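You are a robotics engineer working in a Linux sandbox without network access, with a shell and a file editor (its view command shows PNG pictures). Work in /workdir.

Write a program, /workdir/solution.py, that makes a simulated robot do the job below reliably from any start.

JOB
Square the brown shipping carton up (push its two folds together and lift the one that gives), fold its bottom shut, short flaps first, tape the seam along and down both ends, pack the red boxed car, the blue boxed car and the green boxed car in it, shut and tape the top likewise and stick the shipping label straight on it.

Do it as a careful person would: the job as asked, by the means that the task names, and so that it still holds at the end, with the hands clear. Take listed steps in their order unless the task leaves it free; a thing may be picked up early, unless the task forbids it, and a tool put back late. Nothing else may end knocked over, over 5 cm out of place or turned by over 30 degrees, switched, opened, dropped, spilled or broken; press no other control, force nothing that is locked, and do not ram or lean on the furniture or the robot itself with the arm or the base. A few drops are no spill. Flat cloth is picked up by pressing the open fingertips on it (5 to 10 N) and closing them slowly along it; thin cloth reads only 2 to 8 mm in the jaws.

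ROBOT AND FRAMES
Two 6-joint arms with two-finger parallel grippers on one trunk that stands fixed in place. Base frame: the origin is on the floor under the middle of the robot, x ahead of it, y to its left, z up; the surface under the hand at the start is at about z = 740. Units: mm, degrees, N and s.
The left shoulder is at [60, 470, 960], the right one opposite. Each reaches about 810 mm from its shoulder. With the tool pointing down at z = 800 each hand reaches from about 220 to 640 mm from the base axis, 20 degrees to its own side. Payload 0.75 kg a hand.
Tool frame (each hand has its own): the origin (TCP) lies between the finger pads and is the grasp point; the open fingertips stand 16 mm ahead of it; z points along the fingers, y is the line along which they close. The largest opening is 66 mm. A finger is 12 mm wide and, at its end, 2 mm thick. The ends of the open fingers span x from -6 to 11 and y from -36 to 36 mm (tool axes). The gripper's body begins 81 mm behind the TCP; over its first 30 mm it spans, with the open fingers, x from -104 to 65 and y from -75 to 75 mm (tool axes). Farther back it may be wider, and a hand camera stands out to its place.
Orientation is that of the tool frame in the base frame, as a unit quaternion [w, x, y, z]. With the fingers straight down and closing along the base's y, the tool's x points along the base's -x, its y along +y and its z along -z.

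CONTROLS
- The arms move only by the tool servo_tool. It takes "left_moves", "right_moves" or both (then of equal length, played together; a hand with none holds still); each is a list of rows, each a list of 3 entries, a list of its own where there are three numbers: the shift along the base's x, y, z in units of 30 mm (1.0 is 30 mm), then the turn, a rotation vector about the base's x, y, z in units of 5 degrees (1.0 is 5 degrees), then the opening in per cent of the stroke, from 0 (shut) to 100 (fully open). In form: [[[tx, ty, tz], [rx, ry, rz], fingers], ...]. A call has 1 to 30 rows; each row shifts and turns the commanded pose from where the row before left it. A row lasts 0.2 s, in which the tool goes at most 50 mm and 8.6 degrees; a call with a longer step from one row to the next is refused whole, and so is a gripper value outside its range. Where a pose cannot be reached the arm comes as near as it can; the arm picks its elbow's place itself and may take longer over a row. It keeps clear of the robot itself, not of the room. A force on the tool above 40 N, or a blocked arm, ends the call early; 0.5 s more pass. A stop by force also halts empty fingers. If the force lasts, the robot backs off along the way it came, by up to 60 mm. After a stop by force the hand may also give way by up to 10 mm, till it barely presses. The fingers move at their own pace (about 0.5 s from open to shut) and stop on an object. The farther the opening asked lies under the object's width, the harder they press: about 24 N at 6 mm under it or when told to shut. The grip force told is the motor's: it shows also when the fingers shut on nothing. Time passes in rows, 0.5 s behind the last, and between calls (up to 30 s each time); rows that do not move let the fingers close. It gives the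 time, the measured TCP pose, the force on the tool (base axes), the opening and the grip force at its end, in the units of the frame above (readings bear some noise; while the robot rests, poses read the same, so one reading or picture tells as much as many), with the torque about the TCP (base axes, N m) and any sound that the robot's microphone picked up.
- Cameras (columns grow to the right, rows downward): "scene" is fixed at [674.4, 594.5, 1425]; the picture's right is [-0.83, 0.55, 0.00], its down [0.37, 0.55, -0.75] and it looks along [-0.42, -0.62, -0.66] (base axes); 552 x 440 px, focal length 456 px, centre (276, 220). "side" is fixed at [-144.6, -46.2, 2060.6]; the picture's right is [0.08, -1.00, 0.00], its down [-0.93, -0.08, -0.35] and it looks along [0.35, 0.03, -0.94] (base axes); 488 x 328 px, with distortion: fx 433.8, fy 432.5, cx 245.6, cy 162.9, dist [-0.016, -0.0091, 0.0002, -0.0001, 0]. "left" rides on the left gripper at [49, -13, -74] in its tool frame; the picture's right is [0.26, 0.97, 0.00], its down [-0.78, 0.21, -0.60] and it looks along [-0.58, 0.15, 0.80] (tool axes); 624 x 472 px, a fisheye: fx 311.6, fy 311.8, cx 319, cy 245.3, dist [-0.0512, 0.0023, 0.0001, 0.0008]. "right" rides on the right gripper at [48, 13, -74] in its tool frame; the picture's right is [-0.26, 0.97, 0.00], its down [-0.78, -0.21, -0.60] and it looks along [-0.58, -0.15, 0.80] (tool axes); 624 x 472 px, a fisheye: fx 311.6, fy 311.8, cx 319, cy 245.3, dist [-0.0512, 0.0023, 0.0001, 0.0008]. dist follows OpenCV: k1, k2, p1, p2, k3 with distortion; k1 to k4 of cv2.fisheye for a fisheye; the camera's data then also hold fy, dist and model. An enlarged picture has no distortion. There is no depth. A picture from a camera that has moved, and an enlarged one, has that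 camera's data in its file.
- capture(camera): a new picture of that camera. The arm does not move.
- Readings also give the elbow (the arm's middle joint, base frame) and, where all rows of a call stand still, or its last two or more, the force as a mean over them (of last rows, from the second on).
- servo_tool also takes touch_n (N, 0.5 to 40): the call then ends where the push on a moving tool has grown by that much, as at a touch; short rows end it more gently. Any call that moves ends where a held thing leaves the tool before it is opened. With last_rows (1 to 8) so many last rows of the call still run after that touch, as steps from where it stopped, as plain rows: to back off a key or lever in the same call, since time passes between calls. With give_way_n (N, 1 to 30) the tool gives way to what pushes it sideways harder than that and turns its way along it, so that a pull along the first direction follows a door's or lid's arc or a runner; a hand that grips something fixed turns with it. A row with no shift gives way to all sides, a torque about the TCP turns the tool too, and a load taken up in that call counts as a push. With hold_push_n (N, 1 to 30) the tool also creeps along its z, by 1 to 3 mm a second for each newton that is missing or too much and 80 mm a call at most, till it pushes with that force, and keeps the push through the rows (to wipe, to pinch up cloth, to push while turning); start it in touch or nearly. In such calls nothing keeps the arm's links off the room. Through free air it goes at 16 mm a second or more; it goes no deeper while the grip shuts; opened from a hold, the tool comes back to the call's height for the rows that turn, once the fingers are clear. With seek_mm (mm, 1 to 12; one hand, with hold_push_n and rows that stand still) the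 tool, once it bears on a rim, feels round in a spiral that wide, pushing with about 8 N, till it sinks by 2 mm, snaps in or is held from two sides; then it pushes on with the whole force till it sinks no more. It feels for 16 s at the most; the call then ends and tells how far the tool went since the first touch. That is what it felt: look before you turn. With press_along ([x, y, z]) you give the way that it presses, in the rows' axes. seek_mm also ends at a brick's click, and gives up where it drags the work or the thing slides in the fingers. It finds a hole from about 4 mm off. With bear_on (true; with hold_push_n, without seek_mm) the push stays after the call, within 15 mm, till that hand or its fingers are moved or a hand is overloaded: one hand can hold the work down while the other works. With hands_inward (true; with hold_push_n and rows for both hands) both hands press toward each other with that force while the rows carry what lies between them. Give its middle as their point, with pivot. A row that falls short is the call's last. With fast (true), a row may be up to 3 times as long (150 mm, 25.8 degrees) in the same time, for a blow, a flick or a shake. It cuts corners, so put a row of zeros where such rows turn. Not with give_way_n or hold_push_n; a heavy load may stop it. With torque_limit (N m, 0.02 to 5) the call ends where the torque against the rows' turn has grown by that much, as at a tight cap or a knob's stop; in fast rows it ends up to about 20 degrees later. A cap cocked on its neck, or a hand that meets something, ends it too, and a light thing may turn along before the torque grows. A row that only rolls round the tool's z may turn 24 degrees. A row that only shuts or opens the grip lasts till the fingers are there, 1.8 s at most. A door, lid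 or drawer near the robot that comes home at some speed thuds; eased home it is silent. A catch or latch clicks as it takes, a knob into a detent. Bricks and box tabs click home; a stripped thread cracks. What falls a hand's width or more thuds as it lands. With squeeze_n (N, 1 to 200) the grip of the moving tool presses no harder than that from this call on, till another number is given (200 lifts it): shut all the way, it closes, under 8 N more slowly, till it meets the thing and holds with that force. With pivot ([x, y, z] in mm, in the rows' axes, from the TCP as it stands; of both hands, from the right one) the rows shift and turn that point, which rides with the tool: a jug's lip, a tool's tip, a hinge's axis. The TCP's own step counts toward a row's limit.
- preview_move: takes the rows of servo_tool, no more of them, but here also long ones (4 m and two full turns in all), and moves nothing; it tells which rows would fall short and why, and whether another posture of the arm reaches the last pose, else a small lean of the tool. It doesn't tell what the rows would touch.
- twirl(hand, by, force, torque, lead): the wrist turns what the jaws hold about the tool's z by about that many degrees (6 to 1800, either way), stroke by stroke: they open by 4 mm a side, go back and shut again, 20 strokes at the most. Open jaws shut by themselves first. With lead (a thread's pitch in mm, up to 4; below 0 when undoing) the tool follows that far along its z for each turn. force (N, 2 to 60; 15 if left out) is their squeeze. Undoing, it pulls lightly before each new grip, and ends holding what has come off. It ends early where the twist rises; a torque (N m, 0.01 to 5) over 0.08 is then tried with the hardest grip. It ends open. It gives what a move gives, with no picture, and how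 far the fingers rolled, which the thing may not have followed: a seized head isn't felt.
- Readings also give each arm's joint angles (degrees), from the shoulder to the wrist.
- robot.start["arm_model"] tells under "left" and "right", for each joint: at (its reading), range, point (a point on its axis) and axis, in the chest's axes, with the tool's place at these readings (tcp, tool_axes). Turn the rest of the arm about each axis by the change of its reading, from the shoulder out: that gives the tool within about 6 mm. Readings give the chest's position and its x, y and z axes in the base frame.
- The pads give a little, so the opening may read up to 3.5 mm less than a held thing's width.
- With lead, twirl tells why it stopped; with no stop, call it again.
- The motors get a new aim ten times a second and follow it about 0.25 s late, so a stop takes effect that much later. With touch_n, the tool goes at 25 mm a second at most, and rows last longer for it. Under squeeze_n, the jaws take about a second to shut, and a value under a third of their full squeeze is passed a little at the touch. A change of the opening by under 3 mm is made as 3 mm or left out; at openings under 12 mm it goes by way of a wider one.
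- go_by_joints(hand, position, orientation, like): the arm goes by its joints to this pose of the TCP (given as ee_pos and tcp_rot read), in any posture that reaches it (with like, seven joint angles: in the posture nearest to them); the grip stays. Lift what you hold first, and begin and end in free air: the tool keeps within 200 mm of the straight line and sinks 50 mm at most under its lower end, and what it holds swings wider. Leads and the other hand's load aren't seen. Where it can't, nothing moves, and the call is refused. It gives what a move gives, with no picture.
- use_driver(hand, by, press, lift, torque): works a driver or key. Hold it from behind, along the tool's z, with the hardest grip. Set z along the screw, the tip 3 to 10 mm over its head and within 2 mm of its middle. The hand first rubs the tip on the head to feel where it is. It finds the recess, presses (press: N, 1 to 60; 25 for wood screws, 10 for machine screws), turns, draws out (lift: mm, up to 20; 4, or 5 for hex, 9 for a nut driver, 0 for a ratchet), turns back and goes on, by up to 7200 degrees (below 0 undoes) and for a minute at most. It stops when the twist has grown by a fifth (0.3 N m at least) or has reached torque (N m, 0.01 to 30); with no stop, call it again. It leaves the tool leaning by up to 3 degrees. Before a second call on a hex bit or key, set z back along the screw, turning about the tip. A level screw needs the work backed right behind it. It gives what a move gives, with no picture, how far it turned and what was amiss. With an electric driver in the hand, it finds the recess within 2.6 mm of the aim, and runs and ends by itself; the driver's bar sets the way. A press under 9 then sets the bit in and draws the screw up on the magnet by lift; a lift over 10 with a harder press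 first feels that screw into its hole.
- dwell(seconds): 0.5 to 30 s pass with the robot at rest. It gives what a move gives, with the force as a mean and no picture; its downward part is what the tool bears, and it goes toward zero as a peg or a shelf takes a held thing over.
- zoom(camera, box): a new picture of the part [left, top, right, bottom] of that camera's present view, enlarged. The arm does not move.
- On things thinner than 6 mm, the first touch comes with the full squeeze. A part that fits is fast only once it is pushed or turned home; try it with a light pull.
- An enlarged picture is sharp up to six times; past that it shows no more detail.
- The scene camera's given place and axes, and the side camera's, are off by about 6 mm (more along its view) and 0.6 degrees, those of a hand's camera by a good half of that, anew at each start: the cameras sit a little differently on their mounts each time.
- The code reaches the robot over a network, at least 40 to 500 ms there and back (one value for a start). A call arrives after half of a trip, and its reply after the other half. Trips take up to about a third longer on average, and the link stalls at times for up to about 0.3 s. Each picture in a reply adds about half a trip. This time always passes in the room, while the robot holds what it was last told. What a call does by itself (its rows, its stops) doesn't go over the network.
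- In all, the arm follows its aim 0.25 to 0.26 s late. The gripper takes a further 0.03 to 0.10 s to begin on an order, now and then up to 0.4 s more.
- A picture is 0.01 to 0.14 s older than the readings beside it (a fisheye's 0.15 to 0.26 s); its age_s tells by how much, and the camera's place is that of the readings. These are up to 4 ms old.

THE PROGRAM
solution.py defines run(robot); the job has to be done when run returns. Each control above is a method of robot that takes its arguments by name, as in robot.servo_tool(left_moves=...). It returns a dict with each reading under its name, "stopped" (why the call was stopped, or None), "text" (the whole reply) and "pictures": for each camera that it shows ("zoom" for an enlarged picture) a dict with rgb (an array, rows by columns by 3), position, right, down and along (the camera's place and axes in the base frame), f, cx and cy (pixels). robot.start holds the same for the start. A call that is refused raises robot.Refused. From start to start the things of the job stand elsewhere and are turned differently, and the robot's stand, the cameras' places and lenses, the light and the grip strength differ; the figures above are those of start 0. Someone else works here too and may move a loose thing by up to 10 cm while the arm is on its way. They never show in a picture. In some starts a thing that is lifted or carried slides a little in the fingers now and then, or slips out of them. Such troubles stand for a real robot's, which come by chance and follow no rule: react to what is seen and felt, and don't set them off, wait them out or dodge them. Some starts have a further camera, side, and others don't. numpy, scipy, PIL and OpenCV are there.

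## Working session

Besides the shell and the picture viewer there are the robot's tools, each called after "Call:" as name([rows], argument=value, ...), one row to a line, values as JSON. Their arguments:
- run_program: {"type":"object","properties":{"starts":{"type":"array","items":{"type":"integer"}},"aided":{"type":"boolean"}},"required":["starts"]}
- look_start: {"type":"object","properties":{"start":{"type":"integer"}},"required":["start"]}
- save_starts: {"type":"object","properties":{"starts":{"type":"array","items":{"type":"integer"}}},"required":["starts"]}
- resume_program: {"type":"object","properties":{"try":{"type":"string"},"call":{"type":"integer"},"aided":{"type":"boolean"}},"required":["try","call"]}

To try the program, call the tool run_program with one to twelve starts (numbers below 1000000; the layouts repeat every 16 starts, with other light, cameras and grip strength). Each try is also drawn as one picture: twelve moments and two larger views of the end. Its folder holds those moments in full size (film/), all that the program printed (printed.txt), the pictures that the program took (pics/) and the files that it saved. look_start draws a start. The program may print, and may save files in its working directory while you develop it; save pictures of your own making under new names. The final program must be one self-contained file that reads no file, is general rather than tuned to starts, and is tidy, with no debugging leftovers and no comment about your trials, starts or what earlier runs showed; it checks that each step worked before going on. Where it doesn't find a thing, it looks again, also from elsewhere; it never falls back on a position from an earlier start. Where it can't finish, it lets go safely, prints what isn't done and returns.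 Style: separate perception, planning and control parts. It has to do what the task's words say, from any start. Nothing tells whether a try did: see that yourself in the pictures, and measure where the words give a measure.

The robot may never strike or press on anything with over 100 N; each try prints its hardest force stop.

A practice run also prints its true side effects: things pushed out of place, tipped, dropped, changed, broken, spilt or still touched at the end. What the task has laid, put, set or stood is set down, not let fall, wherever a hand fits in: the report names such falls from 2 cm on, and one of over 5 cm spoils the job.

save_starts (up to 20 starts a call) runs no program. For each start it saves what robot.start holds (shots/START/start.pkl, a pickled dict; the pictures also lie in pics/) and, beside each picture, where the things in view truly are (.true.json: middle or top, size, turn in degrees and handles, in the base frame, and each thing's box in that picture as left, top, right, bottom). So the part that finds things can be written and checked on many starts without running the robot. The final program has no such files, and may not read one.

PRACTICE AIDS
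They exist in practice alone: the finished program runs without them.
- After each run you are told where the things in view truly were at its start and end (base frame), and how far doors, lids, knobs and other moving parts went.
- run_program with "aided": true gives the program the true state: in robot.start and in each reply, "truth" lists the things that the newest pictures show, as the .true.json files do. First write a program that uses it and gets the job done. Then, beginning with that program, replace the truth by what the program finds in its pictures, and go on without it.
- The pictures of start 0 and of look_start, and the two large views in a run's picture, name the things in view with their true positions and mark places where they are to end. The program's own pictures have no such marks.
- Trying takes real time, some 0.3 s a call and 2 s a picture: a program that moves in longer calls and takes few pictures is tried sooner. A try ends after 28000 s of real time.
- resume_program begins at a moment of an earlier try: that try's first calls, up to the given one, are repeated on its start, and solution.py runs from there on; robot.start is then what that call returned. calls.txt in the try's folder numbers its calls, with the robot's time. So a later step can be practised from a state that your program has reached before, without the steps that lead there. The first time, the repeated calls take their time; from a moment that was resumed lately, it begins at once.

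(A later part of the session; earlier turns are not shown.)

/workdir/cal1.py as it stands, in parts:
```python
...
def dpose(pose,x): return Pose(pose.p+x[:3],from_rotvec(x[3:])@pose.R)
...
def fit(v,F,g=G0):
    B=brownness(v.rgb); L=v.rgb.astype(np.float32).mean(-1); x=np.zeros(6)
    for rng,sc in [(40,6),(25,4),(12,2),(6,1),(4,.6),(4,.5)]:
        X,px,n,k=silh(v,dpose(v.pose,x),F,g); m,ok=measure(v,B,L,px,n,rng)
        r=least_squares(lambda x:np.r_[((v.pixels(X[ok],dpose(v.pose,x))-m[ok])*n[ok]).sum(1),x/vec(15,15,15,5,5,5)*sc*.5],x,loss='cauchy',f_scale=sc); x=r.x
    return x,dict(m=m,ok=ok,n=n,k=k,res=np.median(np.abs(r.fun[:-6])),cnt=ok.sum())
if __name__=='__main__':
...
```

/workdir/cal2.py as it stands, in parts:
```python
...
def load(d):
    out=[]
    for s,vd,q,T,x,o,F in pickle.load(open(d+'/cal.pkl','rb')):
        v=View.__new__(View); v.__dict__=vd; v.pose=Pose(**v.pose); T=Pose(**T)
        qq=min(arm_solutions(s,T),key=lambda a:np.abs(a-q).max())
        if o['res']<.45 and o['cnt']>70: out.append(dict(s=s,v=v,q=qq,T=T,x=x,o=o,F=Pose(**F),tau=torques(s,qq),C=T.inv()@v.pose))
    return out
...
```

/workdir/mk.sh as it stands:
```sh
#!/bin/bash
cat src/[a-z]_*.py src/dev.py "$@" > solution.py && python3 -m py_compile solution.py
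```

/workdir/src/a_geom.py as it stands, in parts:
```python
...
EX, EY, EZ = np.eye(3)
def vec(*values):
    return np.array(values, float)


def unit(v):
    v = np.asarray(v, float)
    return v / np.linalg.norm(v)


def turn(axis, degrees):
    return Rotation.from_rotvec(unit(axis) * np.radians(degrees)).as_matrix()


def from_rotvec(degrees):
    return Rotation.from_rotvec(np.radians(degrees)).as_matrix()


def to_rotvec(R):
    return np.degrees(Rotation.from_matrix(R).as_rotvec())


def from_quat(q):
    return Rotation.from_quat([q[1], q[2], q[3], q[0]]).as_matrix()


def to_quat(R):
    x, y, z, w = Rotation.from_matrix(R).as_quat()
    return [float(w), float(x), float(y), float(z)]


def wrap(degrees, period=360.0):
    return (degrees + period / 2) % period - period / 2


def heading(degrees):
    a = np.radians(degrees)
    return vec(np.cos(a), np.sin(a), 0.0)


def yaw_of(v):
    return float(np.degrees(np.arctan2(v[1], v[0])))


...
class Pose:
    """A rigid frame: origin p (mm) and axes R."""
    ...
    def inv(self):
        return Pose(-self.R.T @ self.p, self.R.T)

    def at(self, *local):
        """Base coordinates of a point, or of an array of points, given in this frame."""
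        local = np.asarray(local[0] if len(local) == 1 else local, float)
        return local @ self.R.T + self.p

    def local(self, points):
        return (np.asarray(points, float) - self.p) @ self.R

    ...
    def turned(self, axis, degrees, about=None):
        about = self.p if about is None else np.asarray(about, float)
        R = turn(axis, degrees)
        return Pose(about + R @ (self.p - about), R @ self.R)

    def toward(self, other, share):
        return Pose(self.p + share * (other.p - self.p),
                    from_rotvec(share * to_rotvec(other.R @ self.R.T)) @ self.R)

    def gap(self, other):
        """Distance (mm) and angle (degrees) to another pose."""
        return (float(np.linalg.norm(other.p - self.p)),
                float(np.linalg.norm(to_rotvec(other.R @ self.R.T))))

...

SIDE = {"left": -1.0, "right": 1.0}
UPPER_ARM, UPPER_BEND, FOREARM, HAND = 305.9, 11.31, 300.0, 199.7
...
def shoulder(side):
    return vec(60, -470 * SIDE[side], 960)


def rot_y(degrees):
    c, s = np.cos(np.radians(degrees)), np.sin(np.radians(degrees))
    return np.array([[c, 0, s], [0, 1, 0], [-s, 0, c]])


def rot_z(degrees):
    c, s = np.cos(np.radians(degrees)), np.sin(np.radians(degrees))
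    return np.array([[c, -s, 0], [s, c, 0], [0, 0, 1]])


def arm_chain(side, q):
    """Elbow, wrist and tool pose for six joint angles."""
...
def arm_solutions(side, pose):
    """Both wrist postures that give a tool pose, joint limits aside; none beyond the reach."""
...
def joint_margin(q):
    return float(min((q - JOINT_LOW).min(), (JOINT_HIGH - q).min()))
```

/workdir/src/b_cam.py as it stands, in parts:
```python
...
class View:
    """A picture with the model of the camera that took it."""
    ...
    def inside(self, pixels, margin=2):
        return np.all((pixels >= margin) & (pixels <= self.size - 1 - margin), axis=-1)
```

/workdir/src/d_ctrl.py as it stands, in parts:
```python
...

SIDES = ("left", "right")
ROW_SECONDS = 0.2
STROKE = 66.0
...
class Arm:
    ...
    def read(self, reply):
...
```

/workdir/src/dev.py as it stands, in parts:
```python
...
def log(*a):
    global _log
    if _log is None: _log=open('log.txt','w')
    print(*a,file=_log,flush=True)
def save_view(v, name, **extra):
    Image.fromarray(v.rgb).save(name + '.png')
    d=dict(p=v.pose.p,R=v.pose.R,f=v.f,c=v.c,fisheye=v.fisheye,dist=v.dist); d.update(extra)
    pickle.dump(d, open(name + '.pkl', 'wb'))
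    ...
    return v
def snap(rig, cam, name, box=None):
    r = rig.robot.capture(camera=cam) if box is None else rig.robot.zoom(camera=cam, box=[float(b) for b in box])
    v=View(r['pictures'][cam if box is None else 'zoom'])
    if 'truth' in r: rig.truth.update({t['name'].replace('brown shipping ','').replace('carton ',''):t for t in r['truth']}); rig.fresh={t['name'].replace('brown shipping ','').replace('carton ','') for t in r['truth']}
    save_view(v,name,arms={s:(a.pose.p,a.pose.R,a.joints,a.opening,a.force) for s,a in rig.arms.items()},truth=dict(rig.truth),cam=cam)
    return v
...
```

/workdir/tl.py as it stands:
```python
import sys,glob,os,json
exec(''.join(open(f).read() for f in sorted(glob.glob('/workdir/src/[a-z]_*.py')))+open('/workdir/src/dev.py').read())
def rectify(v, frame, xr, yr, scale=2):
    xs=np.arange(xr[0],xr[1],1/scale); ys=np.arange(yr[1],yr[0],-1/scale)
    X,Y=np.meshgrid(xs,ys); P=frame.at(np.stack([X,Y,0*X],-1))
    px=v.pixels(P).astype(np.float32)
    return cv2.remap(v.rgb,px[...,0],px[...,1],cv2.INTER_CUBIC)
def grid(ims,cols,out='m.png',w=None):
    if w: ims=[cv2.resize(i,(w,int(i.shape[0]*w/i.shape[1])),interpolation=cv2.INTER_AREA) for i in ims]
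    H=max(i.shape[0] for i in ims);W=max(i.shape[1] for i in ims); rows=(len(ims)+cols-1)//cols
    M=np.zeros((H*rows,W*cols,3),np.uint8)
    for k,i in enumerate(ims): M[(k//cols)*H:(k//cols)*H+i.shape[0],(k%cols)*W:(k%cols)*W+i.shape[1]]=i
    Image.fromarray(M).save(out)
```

```bash
cd /workdir; sed -i 's/^G0=vec(.*/G0=vec(-96.9,-100.4,241.7,245.3,126.4,123.2)/' cal1.py; python3 - <<'E'
import re
s=open('cal1.py').read()
s=s.replace("return x,dict(m=m,","return x,dict(H=r.jac[:-6].T@r.jac[:-6],m=m,")
open('cal1.py','w').write(s)
E
python3 cal1.py runs/006_start8 runs/006_start9 >/dev/null; cat > cal3.py <<'E'
from cal2 import *
def chain2(side,q,ex):
    s=SIDE[side]; base=from_rotvec(np.r_[ex[3:5],0])@rot_z(s*q[0])
    e=shoulder(side)+ex[:3]+base@rot_y(q[1]+UPPER_BEND)[:,2]*(UPPER_ARM+ex[5]); fore=base@rot_y(q[1]+q[2]); w=e+fore[:,2]*(FOREARM+ex[6])
    R=fore@rot_z(s*q[3])@rot_y(q[4])@rot_z(s*q[5]); return Pose(w+R[:,2]*HAND,R)
def solve(D,feats,exs,fixF=False,show=False):
    n=19+sum(len(j) for f,j in feats)
    for d in D: d['L']=np.linalg.cholesky(d['o']['H']+1e-6*np.eye(6)).T; d['t']=d['F'].inv()@dpose(d['v'].pose,d['x']); d['fv']=[f(d) for f,_ in feats]
    def cam(r,p):
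        dq=p[:6].copy(); k=19
        for (f,js),val in zip(feats,r['fv']):
            for j in js: dq[j]+=p[k]*val[j]; k+=1
        return chain2(r['s'],r['q']+dq,p[12:19])@r['C']@Pose(p[6:9],from_rotvec(p[9:12]))
    def errs(p):
        F=D[0]['F']@Pose((p[0],p[1],0),rot_z(p[2])); A={'left':p[3:3+n],'right':p[3+n:]}; out=[]
        for r in D:
            c=r['F']@F.inv()@cam(r,A[r['s']]); t=r['F']@r['t']
            out.append(np.r_[c.p-t.p,to_rotvec(c.R@t.R.T)])
        return out
    sig=np.r_[[2,.5,.5,2,3,2],[3,3,3,.4,.4,.4],exs,[1]*(n-19)]
    def res(p): return np.r_[np.concatenate([r['L']@e for r,e in zip(D,errs(p))])/3,p[:3]*(3 if fixF else .01),p[3:]/np.r_[sig,sig]]
    r=least_squares(res,np.zeros(3+2*n),loss='soft_l1',f_scale=1.5,max_nfev=15)
    E=np.array(errs(r.x)); print('cost',round(r.cost,1),'med',np.median(np.abs(E),0),'F',r.x[:3])
    for a in(r.x[3:3+n],r.x[3+n:]): print('    ',a[:6],a[6:12],a[12:19],a[19:])
    return E
for d in sys.argv[1:]:
    D=load(d); print(d,len(D)); z=[1e-3]*7
    solve(D,[],z); solve(D,[],z,True); solve(D,[],[5,5,5,1,1,2,2],True)
    solve(D,[(lambda r:r['tau'],[1,2,3,4])],z)
    prev={}
    for r in D: r['dq']=r['q']-prev.get(r['s'],r['q']); prev[r['s']]=r['q']
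    solve(D,[(lambda r:np.tanh(r['dq']/2),range(6))],z)
E
time python3 cal3.py runs/006_start8 runs/006_start9
```

```text
runs/006_start8 52
cost 37.9 med [1.15 1.43 0.6  0.22 0.15 0.08] F [ 2.81  5.44 -0.31]
     [ 1.19  0.2  -0.45 -1.47 -2.32  0.34] [-0.71  0.55 -4.41 -0.07 -0.08 -0.06] [-0. -0.  0. -0. -0.  0.  0.] []
     [-0.36 -0.42  0.37 -1.27  0.4   1.14] [-0.29 -1.98 -1.91  0.09 -0.09 -0.02] [ 0.  0. -0.  0. -0.  0.  0.] []
cost 65.5 med [1.12 1.33 0.54 0.24 0.13 0.07] F [ 1.88  3.83 -0.19]
     [ 1.24  0.23 -0.36 -1.46 -2.28  0.49] [-0.62  0.98 -5.45 -0.07 -0.13 -0.11] [-0.  0.  0.  0.  0. -0. -0.] []
     [-0.19 -0.43  0.37 -1.26  0.39  1.17] [-0.29 -1.99 -1.81  0.09 -0.08 -0.01] [-0.  0. -0.  0. -0.  0.  0.] []
cost 35.6 med [1.48 1.32 0.6  0.25 0.17 0.08] F [0.01 0.   0.02]
     [ 0.86  0.53 -0.56 -1.48 -2.32  0.35] [-0.76  0.38 -4.15 -0.08 -0.08 -0.06] [-8.26  2.    1.29 -0.1  -0.12  0.3   0.72] []
     [ 0.01  0.07  0.23 -1.26  0.4   1.17] [-0.42 -1.86 -2.02  0.09 -0.07  0.01] [-3.1  -0.14 -0.86  0.31 -0.32  0.5   0.72] []
cost 85.4 med [1.43 2.01 0.86 0.24 0.16 0.12] F [0.57 1.28 0.02]
     [ 1.23 -1.34  0.29 -1.34 -2.43  0.49] [-0.16  0.17 -1.51  0.07 -0.12 -0.35] [-0.  0.  0.  0.  0. -0.  0.] [0.07 0.11 1.05 0.25]
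     [ 0.06 -0.6   0.39 -1.25  0.35  0.71] [-0.05 -0.54 -0.66  0.37 -0.33  0.38] [-0. -0. -0.  0.  0.  0. -0.] [0.   0.03 0.07 0.01]
cost 35.9 med [1.07 1.36 0.56 0.23 0.15 0.07] F [ 2.67  5.39 -0.35]
     [ 1.19  0.14 -0.38 -1.48 -2.33  0.3 ] [-0.73  0.53 -4.31 -0.06 -0.08 -0.05] [-0. -0.  0. -0. -0.  0.  0.] [ 0.01  0.01 -0.02 -0.01 -0.02  0.01]
     [-0.35 -0.43  0.37 -1.26  0.39  1.17] [-0.28 -2.01 -1.8   0.08 -0.08 -0.01] [ 0.  0. -0.  0. -0.  0.  0.] [ 0.   -0.02 -0.02  0.01 -0.01 -0.01]
runs/006_start9 52
cost 58.9 med [1.46 1.13 0.49 0.17 0.22 0.11] F [-4.61  4.69  1.49]
     [-1.95 -0.3   0.32  1.28  2.52 -1.54] [ 0.12 -2.48  1.18  0.07  0.15  0.18] [ 0.  0.  0. -0. -0.  0. -0.] []
     [ 0.27 -0.22  0.16  1.81 -3.55 -3.52] [ 0.12 -3.23 -0.77  0.03  0.32  0.09] [-0. -0.  0.  0.  0. -0. -0.] []
cost 95.3 med [1.09 1.52 0.51 0.23 0.16 0.11] F [-3.53  3.14  1.43]
     [-1.77 -0.32  0.28  1.29  2.51 -1.46] [ 0.21 -2.65  1.63  0.06  0.13  0.15] [ 0. -0.  0. -0. -0.  0. -0.] []
     [ 0.27 -0.14  0.21  1.8  -3.47 -3.42] [ 0.   -2.92 -2.33 -0.05  0.37  0.11] [-0. -0.  0.  0.  0. -0. -0.] []
cost 40.9 med [0.93 0.82 0.56 0.11 0.15 0.11] F [-0.21  0.05  0.85]
     [-0.89  0.63 -0.    1.36  2.47 -1.11] [-0.   -2.2   0.74  0.03  0.06  0.11] [ 2.83 -0.29  2.01 -0.02 -0.68 -0.01  0.32] []
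     [-0.05  0.02  0.15  1.84 -3.66 -3.27] [ 0.32 -3.04 -1.01  0.02  0.35  0.11] [-4.75 -3.85  0.96  0.12 -0.03 -0.5  -0.93] []
cost 88.0 med [1.57 2.01 0.76 0.3  0.19 0.14] F [-1.5   0.62  1.17]
     [-1.43  0.17  0.04  1.28  2.54 -0.95] [ 0.23 -0.66  0.51  0.21 -0.09  0.47] [ 0. -0.  0.  0. -0.  0.  0.] [-0.   -0.05 -0.71 -0.22]
     [ 0.19 -1.46  0.32  1.85 -3.7  -2.08] [-0.37 -1.09 -1.31  0.31  1.01 -0.82] [-0. -0.  0. -0.  0. -0. -0.] [ 0.08  0.27  0.37 -0.34]
cost 51.9 med [1.42 0.94 0.51 0.15 0.21 0.09] F [-4.98  4.39  1.45]
     [-1.91 -0.28  0.34  1.27  2.53 -1.57] [ 0.23 -2.37  0.74  0.06  0.13  0.17] [ 0.  0.  0.  0. -0. -0. -0.] [-0.02  0.04  0.01 -0.02  0.03 -0.07]
     [ 0.3  -0.23  0.19  1.83 -3.56 -3.46] [ 0.14 -3.13 -0.81  0.03  0.33  0.1 ] [-0. -0.  0.  0.  0. -0. -0.] [-0.01  0.01  0.01 -0.    0.02  0.01]
real	1m30.059s
user	1m43.207s
sys	0m0.144s
```

```bash
cd /workdir; cat >> src/a_geom.py <<'E'


def nearest_joints(side, pose, joints):
    solutions = arm_solutions(side, pose)
    if not solutions:
        return None
    return min(solutions, key=lambda q: np.abs(wrap(q - joints)).sum())


def nudge(values):
    """A small rigid motion from three shifts (mm) and three turns (degrees)."""
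    return Pose(values[:3], from_rotvec(values[3:6]))


class ArmErrors:
    """How an arm truly differs from its readings: joint zeros, camera mount and foot."""

    SPREAD = vec(1.5, .5, .5, 2, 3, 2.5, 3, 3, 3, .35, .35, .35, 3, 3, 2, .25, .25)

    def __init__(self, side, values=None):
        self.side = side
        self.values = np.zeros(len(self.SPREAD)) if values is None else np.array(values)
        self.zeros = self.values[:6]
        self.mount = nudge(self.values[6:12])
        foot = Pose(shoulder(side))
        self.foot = foot @ nudge(np.append(self.values[12:], 0.0)) @ foot.inv()

    def tool(self, joints):
        """The true tool pose at these joint readings."""
        return self.foot @ arm_chain(self.side, joints + self.zeros)[2]

    def solutions(self, pose):
        """The joint readings at which the tool truly has this pose."""
        return [wrap(q - self.zeros) for q in arm_solutions(self.side, self.foot.inv() @ pose)]

    def joints(self, pose, near):
        solutions = self.solutions(pose)
        return min(solutions, key=lambda q: np.abs(wrap(q - near)).sum()) if solutions else None
E
cat > src/c_perc.py <<'E'


# ---------------------------------------------------------------- perception: colours and edges

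TABLE = 740.0
LONG, SHORT, TALL = 200.0, 145.0, 106.0
LONG_FLAP, SHORT_FLAP, CARD = 73.0, 70.0, 3.0


def sample(image, pixels):
    """Bilinear look-up of an array of pixels."""
    grid = np.asarray(pixels, np.float32)
    flat = grid if grid.ndim == 3 else grid.reshape(1, -1, 2)
    out = cv2.remap(image, flat[..., 0], flat[..., 1], cv2.INTER_LINEAR, borderMode=cv2.BORDER_REPLICATE)
    return out.reshape(grid.shape[:-1] + image.shape[2:])


def colours(view):
    """Brightness, warmth (red over blue) and redness (red over green) of each pixel."""
    if not hasattr(view, "light"):
        rgb = cv2.GaussianBlur(view.rgb.astype(np.float32), (0, 0), 0.7)
        total = rgb.sum(-1) + 30
        view.light = rgb.mean(-1)
        view.warmth = (rgb[..., 0] - rgb[..., 2]) / total
        view.redness = (rgb[..., 0] - rgb[..., 1]) / total
    return view.light, view.warmth, view.redness


def card_mask(view):
    light, warmth, redness = colours(view)
    return (warmth > 0.105) & (redness > 0.04) & (redness < 0.8 * warmth) & (light > 30)


def plan_view(view, image, frame, xs, ys):
    """An image resampled onto the x-y plane of a frame (rows along x), and where the camera sees it."""
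    X, Y = np.meshgrid(xs, ys, indexing="ij")
    points = frame.at(np.stack([X, Y, 0 * X], -1))
    pixels = view.pixels(points)
    seen = view.inside(pixels) & (view.pose.local(points)[..., 2] > 0)
    return sample(image, pixels), seen


def edge_normals(view, pose, points, tangents, outward):
    """Pixels of edge points and the outward normals of the edges in the picture."""
    pixels = view.pixels(points, pose)
    along = view.pixels(points + tangents, pose) - pixels
    normals = np.stack([along[:, 1], -along[:, 0]], -1)
    normals /= np.maximum(np.linalg.norm(normals, axis=1, keepdims=True), 1e-9)
    sign = ((view.pixels(points + outward, pose) - pixels) * normals).sum(1)
    return pixels, normals * np.where(sign < 0, -1, 1)[:, None]


def find_card_edges(view, pixels, normals, reach):
    """Where card ends against a light ground, searched along the normals."""
    light, warmth, _ = colours(view)
    steps = np.arange(-reach - 4, reach + 4.01, 0.5)
    probes = pixels[:, None] + normals[:, None] * steps[None, :, None]
    warm, bright = sample(warmth, probes), sample(light, probes)
    fall = (warm[:, 4:-12] - warm[:, 12:-4]) * (bright[:, 16:] > 0.7 * bright[:, :-16])
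    rows, best = np.arange(len(pixels)), fall.argmax(1)
    window = warm[rows[:, None], best[:, None] + np.arange(17)]
    level = (window[:, :8].max(1) + window[:, -1]) / 2
    above = window - level[:, None]
    crossing = (above[:, :-1] >= 0) & (above[:, 1:] < 0)
    k = np.where(crossing, np.abs(np.arange(16) - 7.5), 99).argmin(1)
    share = above[rows, k] / np.maximum(above[rows, k] - above[rows, k + 1], 1e-6)
    found = pixels + normals * (steps[best + k] + 0.5 * share)[:, None]
    good = (crossing.any(1) & (fall[rows, best] > 0.04) & (best > 0) & (best < fall.shape[1] - 1)
            & (window[:, :8].max(1) > 0.09) & view.inside(found, 6))
    return found, good


# ---------------------------------------------------------------- perception: the flat carton

def flat_outline():
    """Upper and lower rim points, tangents and normals of the flat carton, in its own frame."""
    left, right, lift = -LONG / 2, LONG / 2 + SHORT, 5.0
    long_v, short_v = TALL / 2 + LONG_FLAP + 0.4, TALL / 2 + SHORT_FLAP + 0.2
    edges = [((left - 0.4, -48), (left - 0.4, 48), (-1, 0)), ((right + 0.3, -48), (right + 0.3, 48), (1, 0))]
    for s in (-1, 1):
        edges += [((left + 3.1, 58 * s), (left + 3.1, 118 * s), (-1, 0)),
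                  ((right - 3.3, 58 * s), (right - 3.3, 118 * s), (1, 0)),
                  ((left + 8, long_v * s), (right - 7, long_v * s), (0, s))]
    rims, tangents, normals = [], [], []
    for a, b, normal in edges:
        a, b = vec(*a), vec(*b)
        for u, v in np.linspace(a, b, int(np.linalg.norm(b - a) / 6) + 1):
            on_end = normal[0] == 0
            upper_v = np.sign(v) * short_v if on_end and u < left + SHORT else v
            lower_v = np.sign(v) * short_v if on_end and u > LONG / 2 else v
            rims.append([(u, upper_v, 9.5 + 3.3 * min(1, (u - left) / SHORT)),
                         (u, lower_v, 0.3 + lift * max(0, (u - LONG / 2) / SHORT))])
            tangents.append(np.append(unit(b - a), 0))
            normals.append((*normal, 0))
    return np.array(rims), np.array(tangents), np.array(normals, float)


FLAT_OUTLINE = flat_outline()


def spot_flat_carton(views):
    """Rough frame of the flat carton (x across the folds, to the right) and how well it fits, 0 to 1."""
    cell = 5.0
    xs, ys = np.arange(50, 850, cell), np.arange(-500, 500, cell)
    votes = np.zeros((len(xs), len(ys)), np.float32)
    for view in views:
        card = card_mask(view)
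        ballot = np.where(card, 1.0, np.where(colours(view)[0] > 100, -1.0, 0.0)).astype(np.float32)
        plan, seen = plan_view(view, ballot, Pose((0, 0, TABLE + 9)), xs, ys)
        votes += plan * seen
    votes = np.clip(votes, -1, 1)
    X, Y = np.meshgrid(*[np.arange(-50, 51) * cell] * 2, indexing="ij")
    best = None
    for yaw in np.arange(-180, 0, 2.0):
        u = np.abs(X * heading(yaw)[0] + Y * heading(yaw)[1]) - (LONG + SHORT) / 2
        v = np.abs(X * heading(yaw + 90)[0] + Y * heading(yaw + 90)[1]) - TALL / 2 - LONG_FLAP
        beyond = np.maximum(u, v)
        kernel = np.where(beyond < 0, 1.0, np.where(beyond < 25, -1.0, 0.0)).astype(np.float32)
        score = cv2.filter2D(votes, -1, kernel / np.abs(kernel).sum(), borderType=cv2.BORDER_CONSTANT)
        i, j = np.unravel_index(score.argmax(), score.shape)
        if best is None or score[i, j] > best[0]:
            best = (float(score[i, j]), vec(xs[i], ys[j], TABLE) - heading(yaw) * SHORT / 2, yaw)
    return Pose(best[1], rot_z(best[2])), best[0]


def moved_camera(pose, values):
    return Pose(pose.p + values[:3], from_rotvec(values[3:]) @ pose.R)


def sight_flat_carton(view, frame, doubt):
    """The camera's pose in the flat carton's frame, with a weight matrix; None if the outline won't fit."""
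    rims, tangents, outward = FLAT_OUTLINE
    camera = frame.inv() @ view.pose
    values = np.zeros(6)
    for reach in [r for r in (45, 25, 12) if r <= 2 * doubt] + [6, 4, 4]:
        pose, scale = moved_camera(camera, values), max(0.5, reach / 6.5)
        pixels, normals = edge_normals(view, pose, rims[:, 0], tangents, outward)
        lower = view.pixels(rims[:, 1], pose)
        outer = ((lower - pixels) * normals).sum(1) > 0
        found, good = find_card_edges(view, np.where(outer[:, None], lower, pixels), normals, reach)
        if good.sum() < 50:
            return None
        points = np.where(outer[:, None], rims[:, 1], rims[:, 0])[good]

        def misfit(x):
            across = ((view.pixels(points, moved_camera(camera, x)) - found[good]) * normals[good]).sum(1)
            return np.append(across, x / vec(30, 30, 30, 10, 10, 10) * scale)

        fit = least_squares(misfit, values, loss="cauchy", f_scale=scale, max_nfev=25)
        values = fit.x
    close = np.abs(fit.fun[:-6]) < 1.0
    sides = {tuple(n) for n in outward[good][close] if (outward[good][close] == n).all(1).sum() >= 8}
    if close.sum() < 60 or close.mean() < 0.7 or len(sides) < 3:
        return None
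    weight = np.linalg.cholesky(fit.jac[:-6].T @ fit.jac[:-6] + 1e-6 * np.eye(6)).T / 3
    return moved_camera(camera, values), weight


def sighting_misfit(sighting, frame, camera):
    seen, weight = sighting
    camera = frame.inv() @ camera
    return weight @ np.append(camera.p - seen.p, to_rotvec(camera.R @ seen.R.T))


def calibrate_arms(shots, frame, errors):
    """Both arms' errors and the carton's frame that explain the sightings; also each one's misfit.

    A shot is (side, joint readings, camera in the tool's frame, sighting)."""
    spread = np.tile(ArmErrors.SPREAD, 2)

    def unpack(x):
        values = (x[3:] * spread).reshape(2, -1)
        return (frame @ nudge(vec(x[0], x[1], 0, 0, 0, x[2])),
                {side: ArmErrors(side, v) for side, v in zip(SIDES, values)})

    def misfit(x):
        carton, arms = unpack(x)
        return np.concatenate([x[3:], x[:3] / 100] + [
            sighting_misfit(sighting, carton, arms[side].tool(joints) @ mount @ arms[side].mount)
            for side, joints, mount, sighting in shots])

    start = np.concatenate([np.zeros(3)] + [errors[side].values / ArmErrors.SPREAD for side in SIDES])
    fit = least_squares(misfit, start, max_nfev=6)
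    fit = least_squares(misfit, fit.x, loss="soft_l1", f_scale=2.0, max_nfev=8)
    return (*unpack(fit.x), np.linalg.norm(fit.fun[len(start):].reshape(-1, 6), axis=1))


def calibrate_fixed_camera(view, frame, sighting):
    """The rigid correction that puts a fixed camera where it sees the carton from."""
    def misfit(x):
        return np.append(sighting_misfit(sighting, frame, moved_camera(view.pose, x)),
                         x / vec(6, 6, 6, .6, .6, .6))

    return moved_camera(view.pose, least_squares(misfit, np.zeros(6)).x) @ view.pose.inv()
E
python3 - <<'E'
s=open('/workdir/src/a_geom.py').read()
s=s.replace('SIDE = {"left"','SIDES = ("left", "right")\nSIDE = {"left"')
open('/workdir/src/a_geom.py','w').write(s)
E
cat > src/e_ctrl.py <<'E'


# ---------------------------------------------------------------- control

ROW_SECONDS = 0.2
STROKE = 66.0


class Trouble(Exception):
    """A step did not come off."""


class Arm:
    """One arm: where it truly is (pose), where it is meant to be (aim) and what it was told (sent)."""

    def __init__(self, side):
        self.side = side
        self.errors = ArmErrors(side)
        self.sent = None
        self.trim = np.zeros(6)
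        self.grip = STROKE

    def read(self, reply):
        key = self.side + "_"
        self.reading = Pose(reply[key + "ee_pos"], from_quat(reply[key + "tcp_rot"]))
        self.joints = np.array(reply[key + "joint angles"], float)[[0, 1, 3, 4, 5, 6]]
        self.force = np.array(reply.get(key + "mean force", reply[key + "ft_force"]), float)
        self.opening = float(reply[key + "opening"])
        if self.sent is None:
            self.give_in()

    @property
    def pose(self):
        return self.errors.tool(self.joints) @ arm_chain(self.side, self.joints)[2].inv() @ self.reading

    def give_in(self):
        """Take the present place as the aim, as the robot does after a stop."""
        self.sent, self.aim, self.trim = self.reading, self.pose, np.zeros(6)
        self.posture = self.joints

    def recalibrate(self, errors):
        self.errors, self.trim = errors, np.zeros(6)
        self.aim = errors.tool(self.posture) @ arm_chain(self.side, self.posture)[2].inv() @ self.sent

    def order(self, pose, near):
        """The pose to ask for, and its joints, so that the tool truly gets to a pose."""
        pose = moved_camera(pose, self.trim)
        joints = self.errors.joints(pose, near)
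        if joints is None:
            joints = near
        return arm_chain(self.side, joints)[2] @ self.errors.tool(joints).inv() @ pose, joints


class Rig:
    """The robot's controls, in terms of true poses."""

    def __init__(self, robot):
        self.robot = robot
        self.arms = {side: Arm(side) for side in SIDES}
        self.left, self.right = self.arms["left"], self.arms["right"]
        self.fixed = {name: View(picture) for name, picture in robot.start["pictures"].items()
                      if name not in SIDES}
        self.corrections = {name: Pose() for name in self.fixed}
        self.note(robot.start)

    def note(self, reply):
        self.reply = reply
        for arm in self.arms.values():
            arm.read(reply)
        return reply

    def steps(self, paths, speed, spin):
        """One aim per row for each hand, through its waypoints, the hands keeping step."""
        aims = {side: [self.arms[side].aim] for side in paths}
        for leg in range(max(len(path) for path in paths.values())):
            ends = {side: path[min(leg, len(path) - 1)] for side, path in paths.items()}
            gaps = [aims[side][-1].gap(end) for side, end in ends.items()]
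            count = max(1, int(np.ceil(max(max(mm / speed, deg / spin) for mm, deg in gaps) / ROW_SECONDS)))
            for side, end in ends.items():
                start = aims[side][-1]
                aims[side] += [start.toward(end, (k + 1) / count) for k in range(count)]
        return {side: poses[1:] for side, poses in aims.items()}

    def move(self, paths, grips=None, speed=180.0, spin=35.0, rest=0, **options):
        """Straight moves through waypoints, openings in mm; returns why they were stopped, or None."""
        paths = {side: [path] if isinstance(path, Pose) else list(path) for side, path in paths.items()}
        for side, grip in (grips or {}).items():
            self.arms[side].grip = float(np.clip(grip, 0, STROKE))
            paths.setdefault(side, [self.arms[side].aim])
        aims = {side: poses + poses[-1:] * rest for side, poses in self.steps(paths, speed, spin).items()}
        for first in range(0, len(next(iter(aims.values()))), 30):
            rows = {}
            for side, poses in aims.items():
                arm, rows[side + "_moves"] = self.arms[side], []
                for arm.aim in poses[first:first + 30]:
                    order, arm.posture = arm.order(arm.aim, arm.posture)
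                    shift, spun = order.p - arm.sent.p, to_rotvec(order.R @ arm.sent.R.T)
                    shift *= min(1.0, 49.0 / max(np.linalg.norm(shift), 1e-9))
                    spun *= min(1.0, 8.5 / max(np.linalg.norm(spun), 1e-9))
                    arm.sent = moved_camera(arm.sent, np.append(shift, spun))
                    rows[side + "_moves"].append([np.round(shift / 30, 6).tolist(), np.round(spun / 5, 6).tolist(),
                                                  arm.grip / STROKE * 100])
            stopped = self.note(self.robot.servo_tool(**rows, **options))["stopped"]
            if stopped:
                for side in aims:
                    self.arms[side].give_in()
                return stopped
        return None

    def settle(self, *sides, within=1.2, tries=3):
        """Trim out what friction and sag leave between aim and place."""
        for _ in range(tries):
            astray = []
            for arm in (self.arms[side] for side in sides):
                miss = np.append(arm.aim.p - arm.pose.p, to_rotvec(arm.aim.R @ arm.pose.R.T))
                if np.linalg.norm(miss[:3]) > within or np.linalg.norm(miss[3:]) > within:
                    arm.trim = arm.trim + np.clip(miss, -vec(15, 15, 15, 5, 5, 5), vec(15, 15, 15, 5, 5, 5))
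                    astray.append(arm)
            if not astray:
                return
            self.move({arm.side: arm.aim for arm in astray}, rest=1)

    def swing(self, side, joints):
        """Go to a posture by the joints."""
        arm, pose = self.arms[side], arm_chain(side, joints)[2]
        stopped = self.note(self.robot.go_by_joints(
            hand=side, position=pose.p.tolist(), orientation=to_quat(pose.R),
            like=np.insert(joints, 2, 0.0).tolist()))["stopped"]
        arm.give_in()
        if not stopped:
            arm.sent, arm.aim, arm.posture = pose, arm.errors.tool(joints), joints
        return stopped

    def place(self, camera, view):
        """Give a view its true camera pose."""
        if camera in self.arms:
            arm = self.arms[camera]
            view.mount = arm.reading.inv() @ view.pose
            lens = hand_camera(camera)
            view.pose = arm.pose @ lens @ arm.errors.mount @ lens.inv() @ view.mount
        else:
            view.pose = self.corrections[camera] @ view.pose
        return view

    def look(self, camera):
        return self.place(camera, View(self.robot.capture(camera=camera)["pictures"][camera]))

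    def look_closer(self, camera, point, radius):
        """An enlarged picture from a fixed camera of a ball about a point; None if it is out of view."""
        whole = self.fixed[camera]
        half = whole.f[0] * radius / np.linalg.norm(point - whole.pose.p)
        centre = whole.pixels(point)
        box = np.append(np.maximum(centre - half, 0), np.minimum(centre + half, whole.size))
        if min(box[2:] - box[:2]) < 20:
            return None
        return self.place(camera, View(self.robot.zoom(camera=camera, box=box.round().tolist())["pictures"]["zoom"]))
E
rm src/d_ctrl.py
cat >> src/b_cam.py <<'E'


def hand_camera(side):
    """A hand camera's nominal pose in its tool's frame."""
    s = SIDE[side]
    R = np.column_stack([(-0.26 * s, 0.97, 0), (-0.78, -0.21 * s, -0.6), (-0.58, -0.15 * s, 0.8)])
    return Pose((48.5, 13 * s, -74), Rotation.from_matrix(R).as_matrix())
E
python3 - <<'E'
from tl import *
for s in range(16):
    st_=pickle.load(open(f'shots/{s}/start.pkl','rb'))
    T={}
    for f in glob.glob(f'shots/{s}/pics/*.true.json'):
        for t in json.load(open(f))['things']: T[t['name']]=t
    t=T['brown shipping carton inside']; c=vec(*t['top'])+heading(t['yaw']+90)*47
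    o=[]
    for ks in (['scene'],['scene','left','right']):
        F,sc=spot_flat_carton([View(st_['pictures'][k]) for k in ks]); o+=[(F.p-c)[:2],round(yaw_of(F.x)-t['yaw']),round(sc,2)]
    print(s,c[:2],t['yaw'],*o)
E
```

```text
0 [297.1  29.8] -61.0 [-6.1  9.2] -1 0.89 [-3.4  8. ] 1 0.89
1 [494.8  65.4] -103.0 [-14.7  -4.5] 1 0.82 [ 2.8 26.7] 7 0.79
2 [383.9 181.9] -58.0 [-22.3   9.6] 0 0.79 [-5.1 -9.1] -2 0.9
3 [437.4  21.8] -105.0 [10.1 -6.5] 1 0.92 [-7.4  2.9] -1 0.86
4 [396.4 103.8] -105.0 [ -1.4 -19.1] -1 0.82 [ 3.6 -4.1] -1 0.83
5 [408.2  -8. ] -106.0 [-3.2  2.6] 0 0.88 [-3.2  2.6] 0 0.88
6 [340.4 126.3] -71.0 [2.4 5.9] 3 0.41 [-12.2  -6.1] 7 0.35
7 [497.5  52.5] -98.0 [-7.5  4.3] 0 0.89 [-2.5 -5.1] 4 0.92
8 [377.9  76.7] -94.0 [-12.8   0.6] 0 0.67 [-12.8   5.6] 0 0.84
9 [379.2 102.6] -64.0 [-3.3 -8.6] 2 0.59 [  4.  -12.4] 0 0.78
10 [382.  57.] -90.0 [-2.   5.5] 0 0.9 [0.5 5.5] 2 0.89
11 [457.7  52.1] -96.0 [-10.2 -15. ] 0 0.75 [-7.7 -9.8] 2 0.83
12 [373.6  -5.7] -97.0 [-13.6  -7.5] -1 0.92 [-13.6   2.5] -1 0.75
13 [459.6 151.1] -115.0 [ -2.8 -26. ] -1 0.5 [-2.4 -8.9] 3 0.45
14 [361.1 112. ] -101.0 [-16.1   3.9] -1 0.88 [-13.5   4.4] 1 0.88
15 [456.8 145.4] -103.0 [ 8.3 -9.5] 1 0.82 [-1.7 -9.5] 1 0.86
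```

```bash
cd /workdir; cat > src/d_plan.py <<'E'


# ---------------------------------------------------------------- planning: postures

DOWN = rot_y(180)
HAND_CORNERS = np.array([(x, y, z) for x in (-104, 65) for y in (-75, 75) for z in (-81, -140)]
                        + [(0, y, 16) for y in (-36, 36)], float)


def rest_joints(side):
    """A posture out of the way, high over the arm's own side."""
    pose = Pose((300, -430 * SIDE[side], 1040), rot_z(15 * SIDE[side]) @ DOWN)
    return arm_solutions(side, pose)[0]


def camera_at(side, eye, target, down):
    """The tool pose that has the hand's camera look from eye at target, the fingers showing toward down."""
    along = unit(target - eye)
    right = unit(np.cross(down, along))
    return Pose(eye, np.column_stack([right, np.cross(along, right), along])) @ hand_camera(side).inv()


def survey_postures(side, carton, count):
    """Postures, as unlike as may be, from which a hand's camera sees the whole flat carton."""
    middle = carton.at(SHORT / 2, 0, 10)
    found = []
    for bearing in range(0, 360, 30):
        for elevation, distance in ((85, 290), (62, 290), (42, 330), (65, 380)):
            eye = middle + distance * turn(heading(bearing - 90), elevation) @ heading(bearing)
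            for roll in range(0, 360, 30):
                pose = camera_at(side, eye, middle, heading(roll) + 0.01 * EZ)
                pose = pose.turned(pose.y, -12, about=eye)
                corners = pose.at(HAND_CORNERS)
                if corners[:, 2].min() < TABLE + 140 or carton.local(corners)[:, 1].max() > 170:
                    continue
                found += [q for q in arm_solutions(side, pose)
                          if joint_margin(q) > 12 and abs(q[3]) < 80 and abs(q[4]) > 15 and q[2] > 40]
    found = np.array(found)
    scaled = found * vec(2, 1.5, 1, 1, 1, 0.5)
    chosen = [int(np.abs(found[:, 3:] - vec(0, 70, 0)).sum(1).argmin())]
    while len(chosen) < count:
        chosen.append(int(np.linalg.norm(scaled[:, None] - scaled[chosen], axis=2).min(1).argmax()))
    tour = chosen[:1]
    while len(tour) < count:
        tour.append(min(set(chosen) - set(tour), key=lambda k: np.abs(found[k] - found[tour[-1]]).max()))
    return found[tour]
E
python3 - <<'E'
s=open('/workdir/src/e_ctrl.py').read()
s=s.replace('''        aims = {side: poses + poses[-1:] * rest for side, poses in self.steps(paths, speed, spin).items()}
''','''        return self.play(self.steps(paths, speed, spin), rest, **options)

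    def play(self, aims, rest=0, **options):
        """Send one row for each aim."""
        aims = {side: poses + poses[-1:] * rest for side, poses in aims.items()}
''')
s=s.replace('''    def swing(self''','''    def travel(self, routes, speed=220.0, spin=36.0, rest=0):
        """Moves by the joints through lists of postures."""
        aims = {}
        for side, route in routes.items():
            arm, aims[side] = self.arms[side], []
            arm.trim = np.zeros(6)
            route = [arm.posture] + list(np.reshape(route, (-1, 6)))
            for a, b in zip(route, route[1:]):
                probes = [arm.errors.tool(q) for q in np.linspace(a, b, 9)]
                mm, deg = 8 * np.max([p.gap(q) for p, q in zip(probes, probes[1:])], axis=0)
                count = int(max(mm / speed, deg / spin, np.abs(b - a).max() / (1.3 * spin)) / ROW_SECONDS) + 1
                aims[side] += [arm.errors.tool(q) for q in np.linspace(a, b, count + 1)[1:]]
        rows = max(len(poses) for poses in aims.values())
        return self.play({side: poses + poses[-1:] * (rows - len(poses)) for side, poses in aims.items()}, rest)

    def swing(self''')
open('/workdir/src/e_ctrl.py','w').write(s)
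E
cat > src/f_job.py <<'E'


# ---------------------------------------------------------------- the job

def survey(rig):
    """Find the flat carton and use it to calibrate both arms and the fixed cameras."""
    views = [View(picture) for picture in rig.robot.start["pictures"].values()]
    rig.travel({side: rest_joints(side) for side in SIDES})
    carton, _ = spot_flat_carton(views + [rig.look(name) for name in rig.fixed])
    errors, shots = {side: ArmErrors(side) for side in SIDES}, []
    for side in SIDES:
        arm, known = rig.arms[side], 0
        for joints in survey_postures(side, carton, 9):
            rig.travel({side: joints}, rest=2)
            view = rig.look(side)
            sighting = sight_flat_carton(view, carton, 45 if known < 3 else 25)
            log(side, joints, arm.joints - joints, sighting is not None)
            if sighting:
                exact = nearest_joints(side, arm.reading, arm.joints)
                shots.append((side, exact, view.mount, sighting))
                known += 1
                if known <= 3:
                    carton, errors, _ = calibrate_arms(shots, carton, errors)
                    arm.recalibrate(errors[side])
        rig.travel({side: rest_joints(side)})
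    carton, errors, misfits = calibrate_arms(shots, carton, errors)
    log(misfits, carton.p, yaw_of(carton.x), [e.values for e in errors.values()])
    for side in SIDES:
        rig.arms[side].recalibrate(errors[side])
    for name in rig.fixed:
        view = rig.look_closer(name, carton.at(SHORT / 2, 0, 0), 260)
        sighting = view and sight_flat_carton(view, carton, 45)
        if sighting:
            rig.corrections[name] = calibrate_fixed_camera(view, carton, sighting)
            log(name, (rig.corrections[name] @ view.pose).gap(view.pose))
    return carton
E
python3 - <<'E'
s=open('/workdir/src/dev.py').read()
a=s.index('def snap'); 
s=s[:a]+'''def short(n): return n.replace('brown shipping ','').replace('carton ','')
class Spy:
    """counts calls, keeps truth"""
    def __init__(s,robot): s._r=robot; s.start=robot.start; s.Refused=robot.Refused; s.n=0; s.truth={}; s.fresh={}; s.take(robot.start)
    def take(s,r):
        if 'truth' in r: s.fresh={short(t['name']):t for t in r['truth']}; s.truth.update(s.fresh)
    def __getattr__(s,k):
        f=getattr(s._r,k)
        def g(**kw):
            r=f(**kw); s.n+=1; s.take(r); return r
        return g
def snap(rig, cam, name, at=None, radius=200):
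    v=rig.look(cam) if at is None else rig.look_closer(cam,np.asarray(at,float),radius)
    save_view(v,name,arms={s:(a.pose.p,a.pose.R,a.joints,a.opening,a.force) for s,a in rig.arms.items()},truth=dict(rig.robot.truth),cam=cam)
    return v
def checkpoint(rig,name,**kw):
    """state for resume_program at this call"""
    r=rig.robot.dwell(seconds=0.5); rig.note(r)
    d=dict(arms={s:{k:(v.values if k=='errors' else (v.p,v.R) if isinstance(v,Pose) else v) for k,v in a.__dict__.items()} for s,a in rig.arms.items()},
           fixed={k:{a:((b.p,b.R) if isinstance(b,Pose) else b) for a,b in v.__dict__.items()} for k,v in rig.fixed.items()},corr={k:(v.p,v.R) for k,v in rig.corrections.items()},n=rig.robot.n,truth=rig.robot.truth,kw=kw)
    pickle.dump(d,open('ck_'+name+'.pkl','wb')); log('CHECKPOINT',name,'call',rig.robot.n,'clock',r['clock'])
def mkrig(robot,ck=None):
    robot=Spy(robot)
    if ck is None: return Rig(robot)
    d=pickle.load(open('/workdir/runs/'+ck+'.pkl','rb')); robot.n=d['n']; robot.truth={**d['truth'],**robot.truth}
    robot.start=dict(robot.start); robot.start.setdefault('pictures',{})
    rig=Rig(robot); P=lambda v: Pose(*v) if isinstance(v,tuple) else v
    for s,a in d['arms'].items(): rig.arms[s].__dict__.update({k:(ArmErrors(s,v) if k=='errors' else P(v)) for k,v in a.items()})
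    rig.fixed={}
    for k,v in d['fixed'].items(): w=View.__new__(View); w.__dict__={a:P(b) for a,b in v.items()}; rig.fixed[k]=w
    rig.corrections={k:Pose(*v) for k,v in d['corr'].items()}; rig.kw=d['kw']; rig.note(robot.start)
    return rig
def st(rig,tag='',stop=None,sides=SIDES):
    s=f'{tag} #{rig.robot.n} '
    for k in sides:
        a=rig.arms[k]; s+=f'|{k[0]} p{a.pose.p} e{a.pose.p-a.aim.p}{to_rotvec(a.pose.R@a.aim.R.T)} F{a.force.round().astype(int)} o{a.opening}'
    snd=[l for l in rig.reply['text'].split('\\n') if not l.startswith(('left_','right_','clock','chest','left joints allow','right joints allow','stopped'))]
    log(' '.join(s.split()), stop or '', snd or '')
def angles(rig,cam='side'):
    rig.robot.capture(camera=cam); T=rig.robot.fresh
    s=' '.join(''.join(w[0] for w in k.split())+'=%d'%t['now'] for k,t in sorted(T.items()) if 'now' in t)
    for k in ('carton','inside','red tape gun'):
        if k in T: t=T[k]; s+=f" {k}{[int(x) for x in t.get('centre',t.get('top'))]} y{t['yaw']:.0f} t{t.get('tilt','')}"
    log('    ',s)
'''
open('/workdir/src/dev.py','w').write(s)
E
cat > exp/e4.py <<'E'
def run(robot):
    rig=mkrig(robot)
    C=survey(rig)
    checkpoint(rig,'cal',C=(C.p,C.R))
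    for c in rig.fixed: snap(rig,c,c)
E
./mk.sh exp/e4.py
```

```text
(no output)
```

Call:
run_program(starts=[4], aided=true)

```text
start 4: the program ran to its end; ended at 115 s after 49 calls; force stops 0; side effects: none; picture: runs/007_start4/film.png
truly, at the start (base frame, mm): brown shipping carton middle [396.0, 104.0, 742.0], turned -105.0 degrees; red boxed car middle [308.0, 383.0, 761.0], turned -74.0 degrees; brown shipping carton inside top [351.0, 116.0, 816.0], turned -105.0 degrees; blue boxed car middle [395.0, 399.0, 761.0], turned -92.0 degrees; green boxed car middle [531.0, 328.0, 761.0], turned -60.0 degrees; shipping label middle [584.0, -281.0, 815.0], turned -66.0 degrees; brown shipping carton back bottom flap middle [271.0, -12.0, 751.0], turned to 0.0 degrees (shut 90.0, open 0.0); brown shipping carton back wall middle [358.0, -36.0, 751.0], turned to 178.0 degrees (shut 90.0, open 0.0); brown shipping carton front bottom flap middle [309.0, 127.0, 742.0], turned to 0.0 degrees (shut 90.0, open 0.0); brown shipping carton back top flap middle [445.0, -60.0, 751.0], turned to 0.0 degrees (shut 90.0, open 0.0); brown shipping carton left bottom flap middle [321.0, 153.0, 748.0], turned to 0.0 degrees (shut 90.0, open 0.0); brown shipping carton left wall middle [404.0, 130.0, 748.0], turned to 2.0 degrees (shut 90.0, open 0.0); brown shipping carton front top flap middle [483.0, 80.0, 742.0], turned to 0.0 degrees (shut 90.0, open 0.0); brown shipping carton left top flap middle [487.0, 107.0, 748.0], turned to 0.0 degrees (shut 90.0, open 0.0); red tape gun middle [405.0, -314.0, 769.0], turned -72.0 degrees; label feeder middle [608.0, -270.0, 777.0], turned -66.0 degrees
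truly, at the end (base frame, mm): brown shipping carton middle [396.0, 104.0, 742.0], turned -105.0 degrees; red boxed car middle [308.0, 383.0, 761.0], turned -74.0 degrees; brown shipping carton inside top [351.0, 116.0, 816.0], turned -105.0 degrees; blue boxed car middle [395.0, 399.0, 761.0], turned -92.0 degrees; green boxed car middle [531.0, 328.0, 761.0], turned -60.0 degrees; shipping label middle [584.0, -281.0, 815.0], turned -66.0 degrees; guide pillar middle [355.0, -545.0, 775.0], turned -90.0 degrees; red tape gun middle [405.0, -314.0, 769.0], turned -72.0 degrees; guide pillar middle [355.0, -605.0, 775.0], turned -90.0 degrees; cavity insert middle [435.0, -550.0, 753.0], turned 86.0 degrees; cavity insert middle [435.0, -625.0, 753.0], turned -90.0 degrees; cavity insert middle [510.0, -550.0, 753.0], turned -87.0 degrees; brown shipping carton left bottom flap middle [321.0, 153.0, 748.0], turned to 0.0 degrees (shut 90.0, open 0.0); clamp bar middle [330.0, -705.0, 746.0], turned -3.0 degrees; cavity insert middle [510.0, -625.0, 753.0], turned 94.0 degrees; brown shipping carton front bottom flap middle [309.0, 127.0, 742.0], turned to 0.0 degrees (shut 90.0, open 0.0)
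truly, parts that move: brown shipping carton back bottom flap turns from 90 (shut) to 0 (open) degrees: 0 at the start, 0 to 0 on the way, 0 at the end; brown shipping carton back wall turns from 90 (shut) to 0 (open) degrees: 178 at the start, 178 to 178 on the way, 178 at the end; brown shipping carton front bottom flap turns from 90 (shut) to 0 (open) degrees: 0 at the start, 0 to 0 on the way, 0 at the end; brown shipping carton back top flap turns from 90 (shut) to 0 (open) degrees: 0 at the start, 0 to 0 on the way, 0 at the end; brown shipping carton left bottom flap turns from 90 (shut) to 0 (open) degrees: 0 at the start, 0 to 0 on the way, 0 at the end; brown shipping carton left wall turns from 90 (shut) to 0 (open) degrees: 2 at the start, 2 to 2 on the way, 2 at the end; brown shipping carton front top flap turns from 90 (shut) to 0 (open) degrees: 0 at the start, 0 to 0 on the way, 0 at the end; brown shipping carton left top flap turns from 90 (shut) to 0 (open) degrees: 0 at the start, 0 to 0 on the way, 0 at the end
```

```bash
cd /workdir; d=$(ls -d runs/* | tail -1); echo $d; cat $d/log.txt; tail -3 $d/calls.txt
```

```text
runs/007_start4
left [57.6 21.5 84.7  1.4 70.  12.4] [-0.4 -0.2  0.5  0.3  0.  -0.6] True
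left [21.6 29.2 71.7 50.1 86.6 61.6] [ 0.2  0.1  0.  -1.  -0.2  0.5] True
left [ 79.5  47.8  44.3 -22.6  92.8  94.2] [ 0.5 -0.   0.9 -0.4 -0.3  0. ] True
left [ 81.7  10.7 111.1 -40.8  40.9 127.7] [ 0.1  1.5 -0.6 -0.3  1.3  0.2] True
left [ 47.9 -14.6 130.1  23.6  15.9 134.8] [ 0.7  0.9 -1.  -5.2  1.6  5.5] True
left [ 27.6   1.4 131.3  65.2  47.6 -35.5] [ 0.1 -0.7  0.4  0.1 -0.5  0.6] True
left [  75.4   48.8   46.4  -39.1   87.9 -152.6] [-0.2  1.6 -2.   0.4  2.1 -1.1] True
left [  24.2   21.4   93.3   32.7   57.5 -160.4] [-0.   2.1 -1.1 -0.7  1.5  0.6] True
left [  68.   -11.   125.5  -44.3   25.8 -157.5] [ 0.2  1.1 -1.2  1.7  2.4 -1.6] True
right [50.1 30.  72.5 17.8 73.1  0.6] [-0.5 -0.6  0.8  0.8  0.7 -0.6] True
right [ 83.9  49.4  44.1 -27.4  97.8  34.2] [ 0.1 -1.2  1.6  0.8 -0.8 -0.3] True
right [ 58.6   4.  101.4  15.2  39.7  90. ] [ 0.5  0.8 -0.8 -2.   0.4  2.2] True
right [ 82.9  22.   93.7 -37.   46.3 123.3] [ 0.  -0.6  0.5 -0.4  0.3 -0.1] True
right [ 56.1  37.3  57.2   0.9  64.8 162.2] [ 0.5  0.8 -1.7 -1.9  2.2  0.9] True
right [ 44.3  13.8 114.6  76.8  19.   90. ] [ 0.8  0.2 -1.  -9.9 -0.6 10.5] True
right [ 65.6  11.5 118.1 -79.8  20.4 -80.4] [ 0.1  0.8 -1.9  9.   2.4 -9.1] True
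right [  81.2   45.4   56.9  -47.9   75.7 -139.9] [ 0.2  1.7 -2.9  0.2  3.  -1.7] True
right [  42.9    8.1  113.3   17.6   31.4 -108.6] [-0.2  1.6 -2.6 -0.8  4.3  0.7] True
[0.4 0.7 1.  1.2 1.1 1.1 1.7 1.1 1.  1.4 0.9 1.9 1.  1.1 1.1 1.5 0.8 1.1] [394.3 102.5 740. ] -105.590648575694 [array([ 0.6, -0.1,  0.5, -1.3,  0.1,  0.2, -4.4,  2. , -6.1, -0.2, -0.1, -0.1, -0.4,  0.7,  2. , -0. , -0.2]), array([-1. , -0.3, -0.1,  1.9,  2.3, -2.6, -4.5,  1.9,  0.8, -0.3,  0.2,  0.1,  0.4, -0.7,  0.9,  0.2, -0. ])]
scene (6.832941812991572, 0.48197464879067015)
side (2.710439857448559, 0.35721577819372813)
CHECKPOINT cal call 47 clock 113.9
47 113.9 s dwell
48 114.1 s capture
49 114.6 s capture
```

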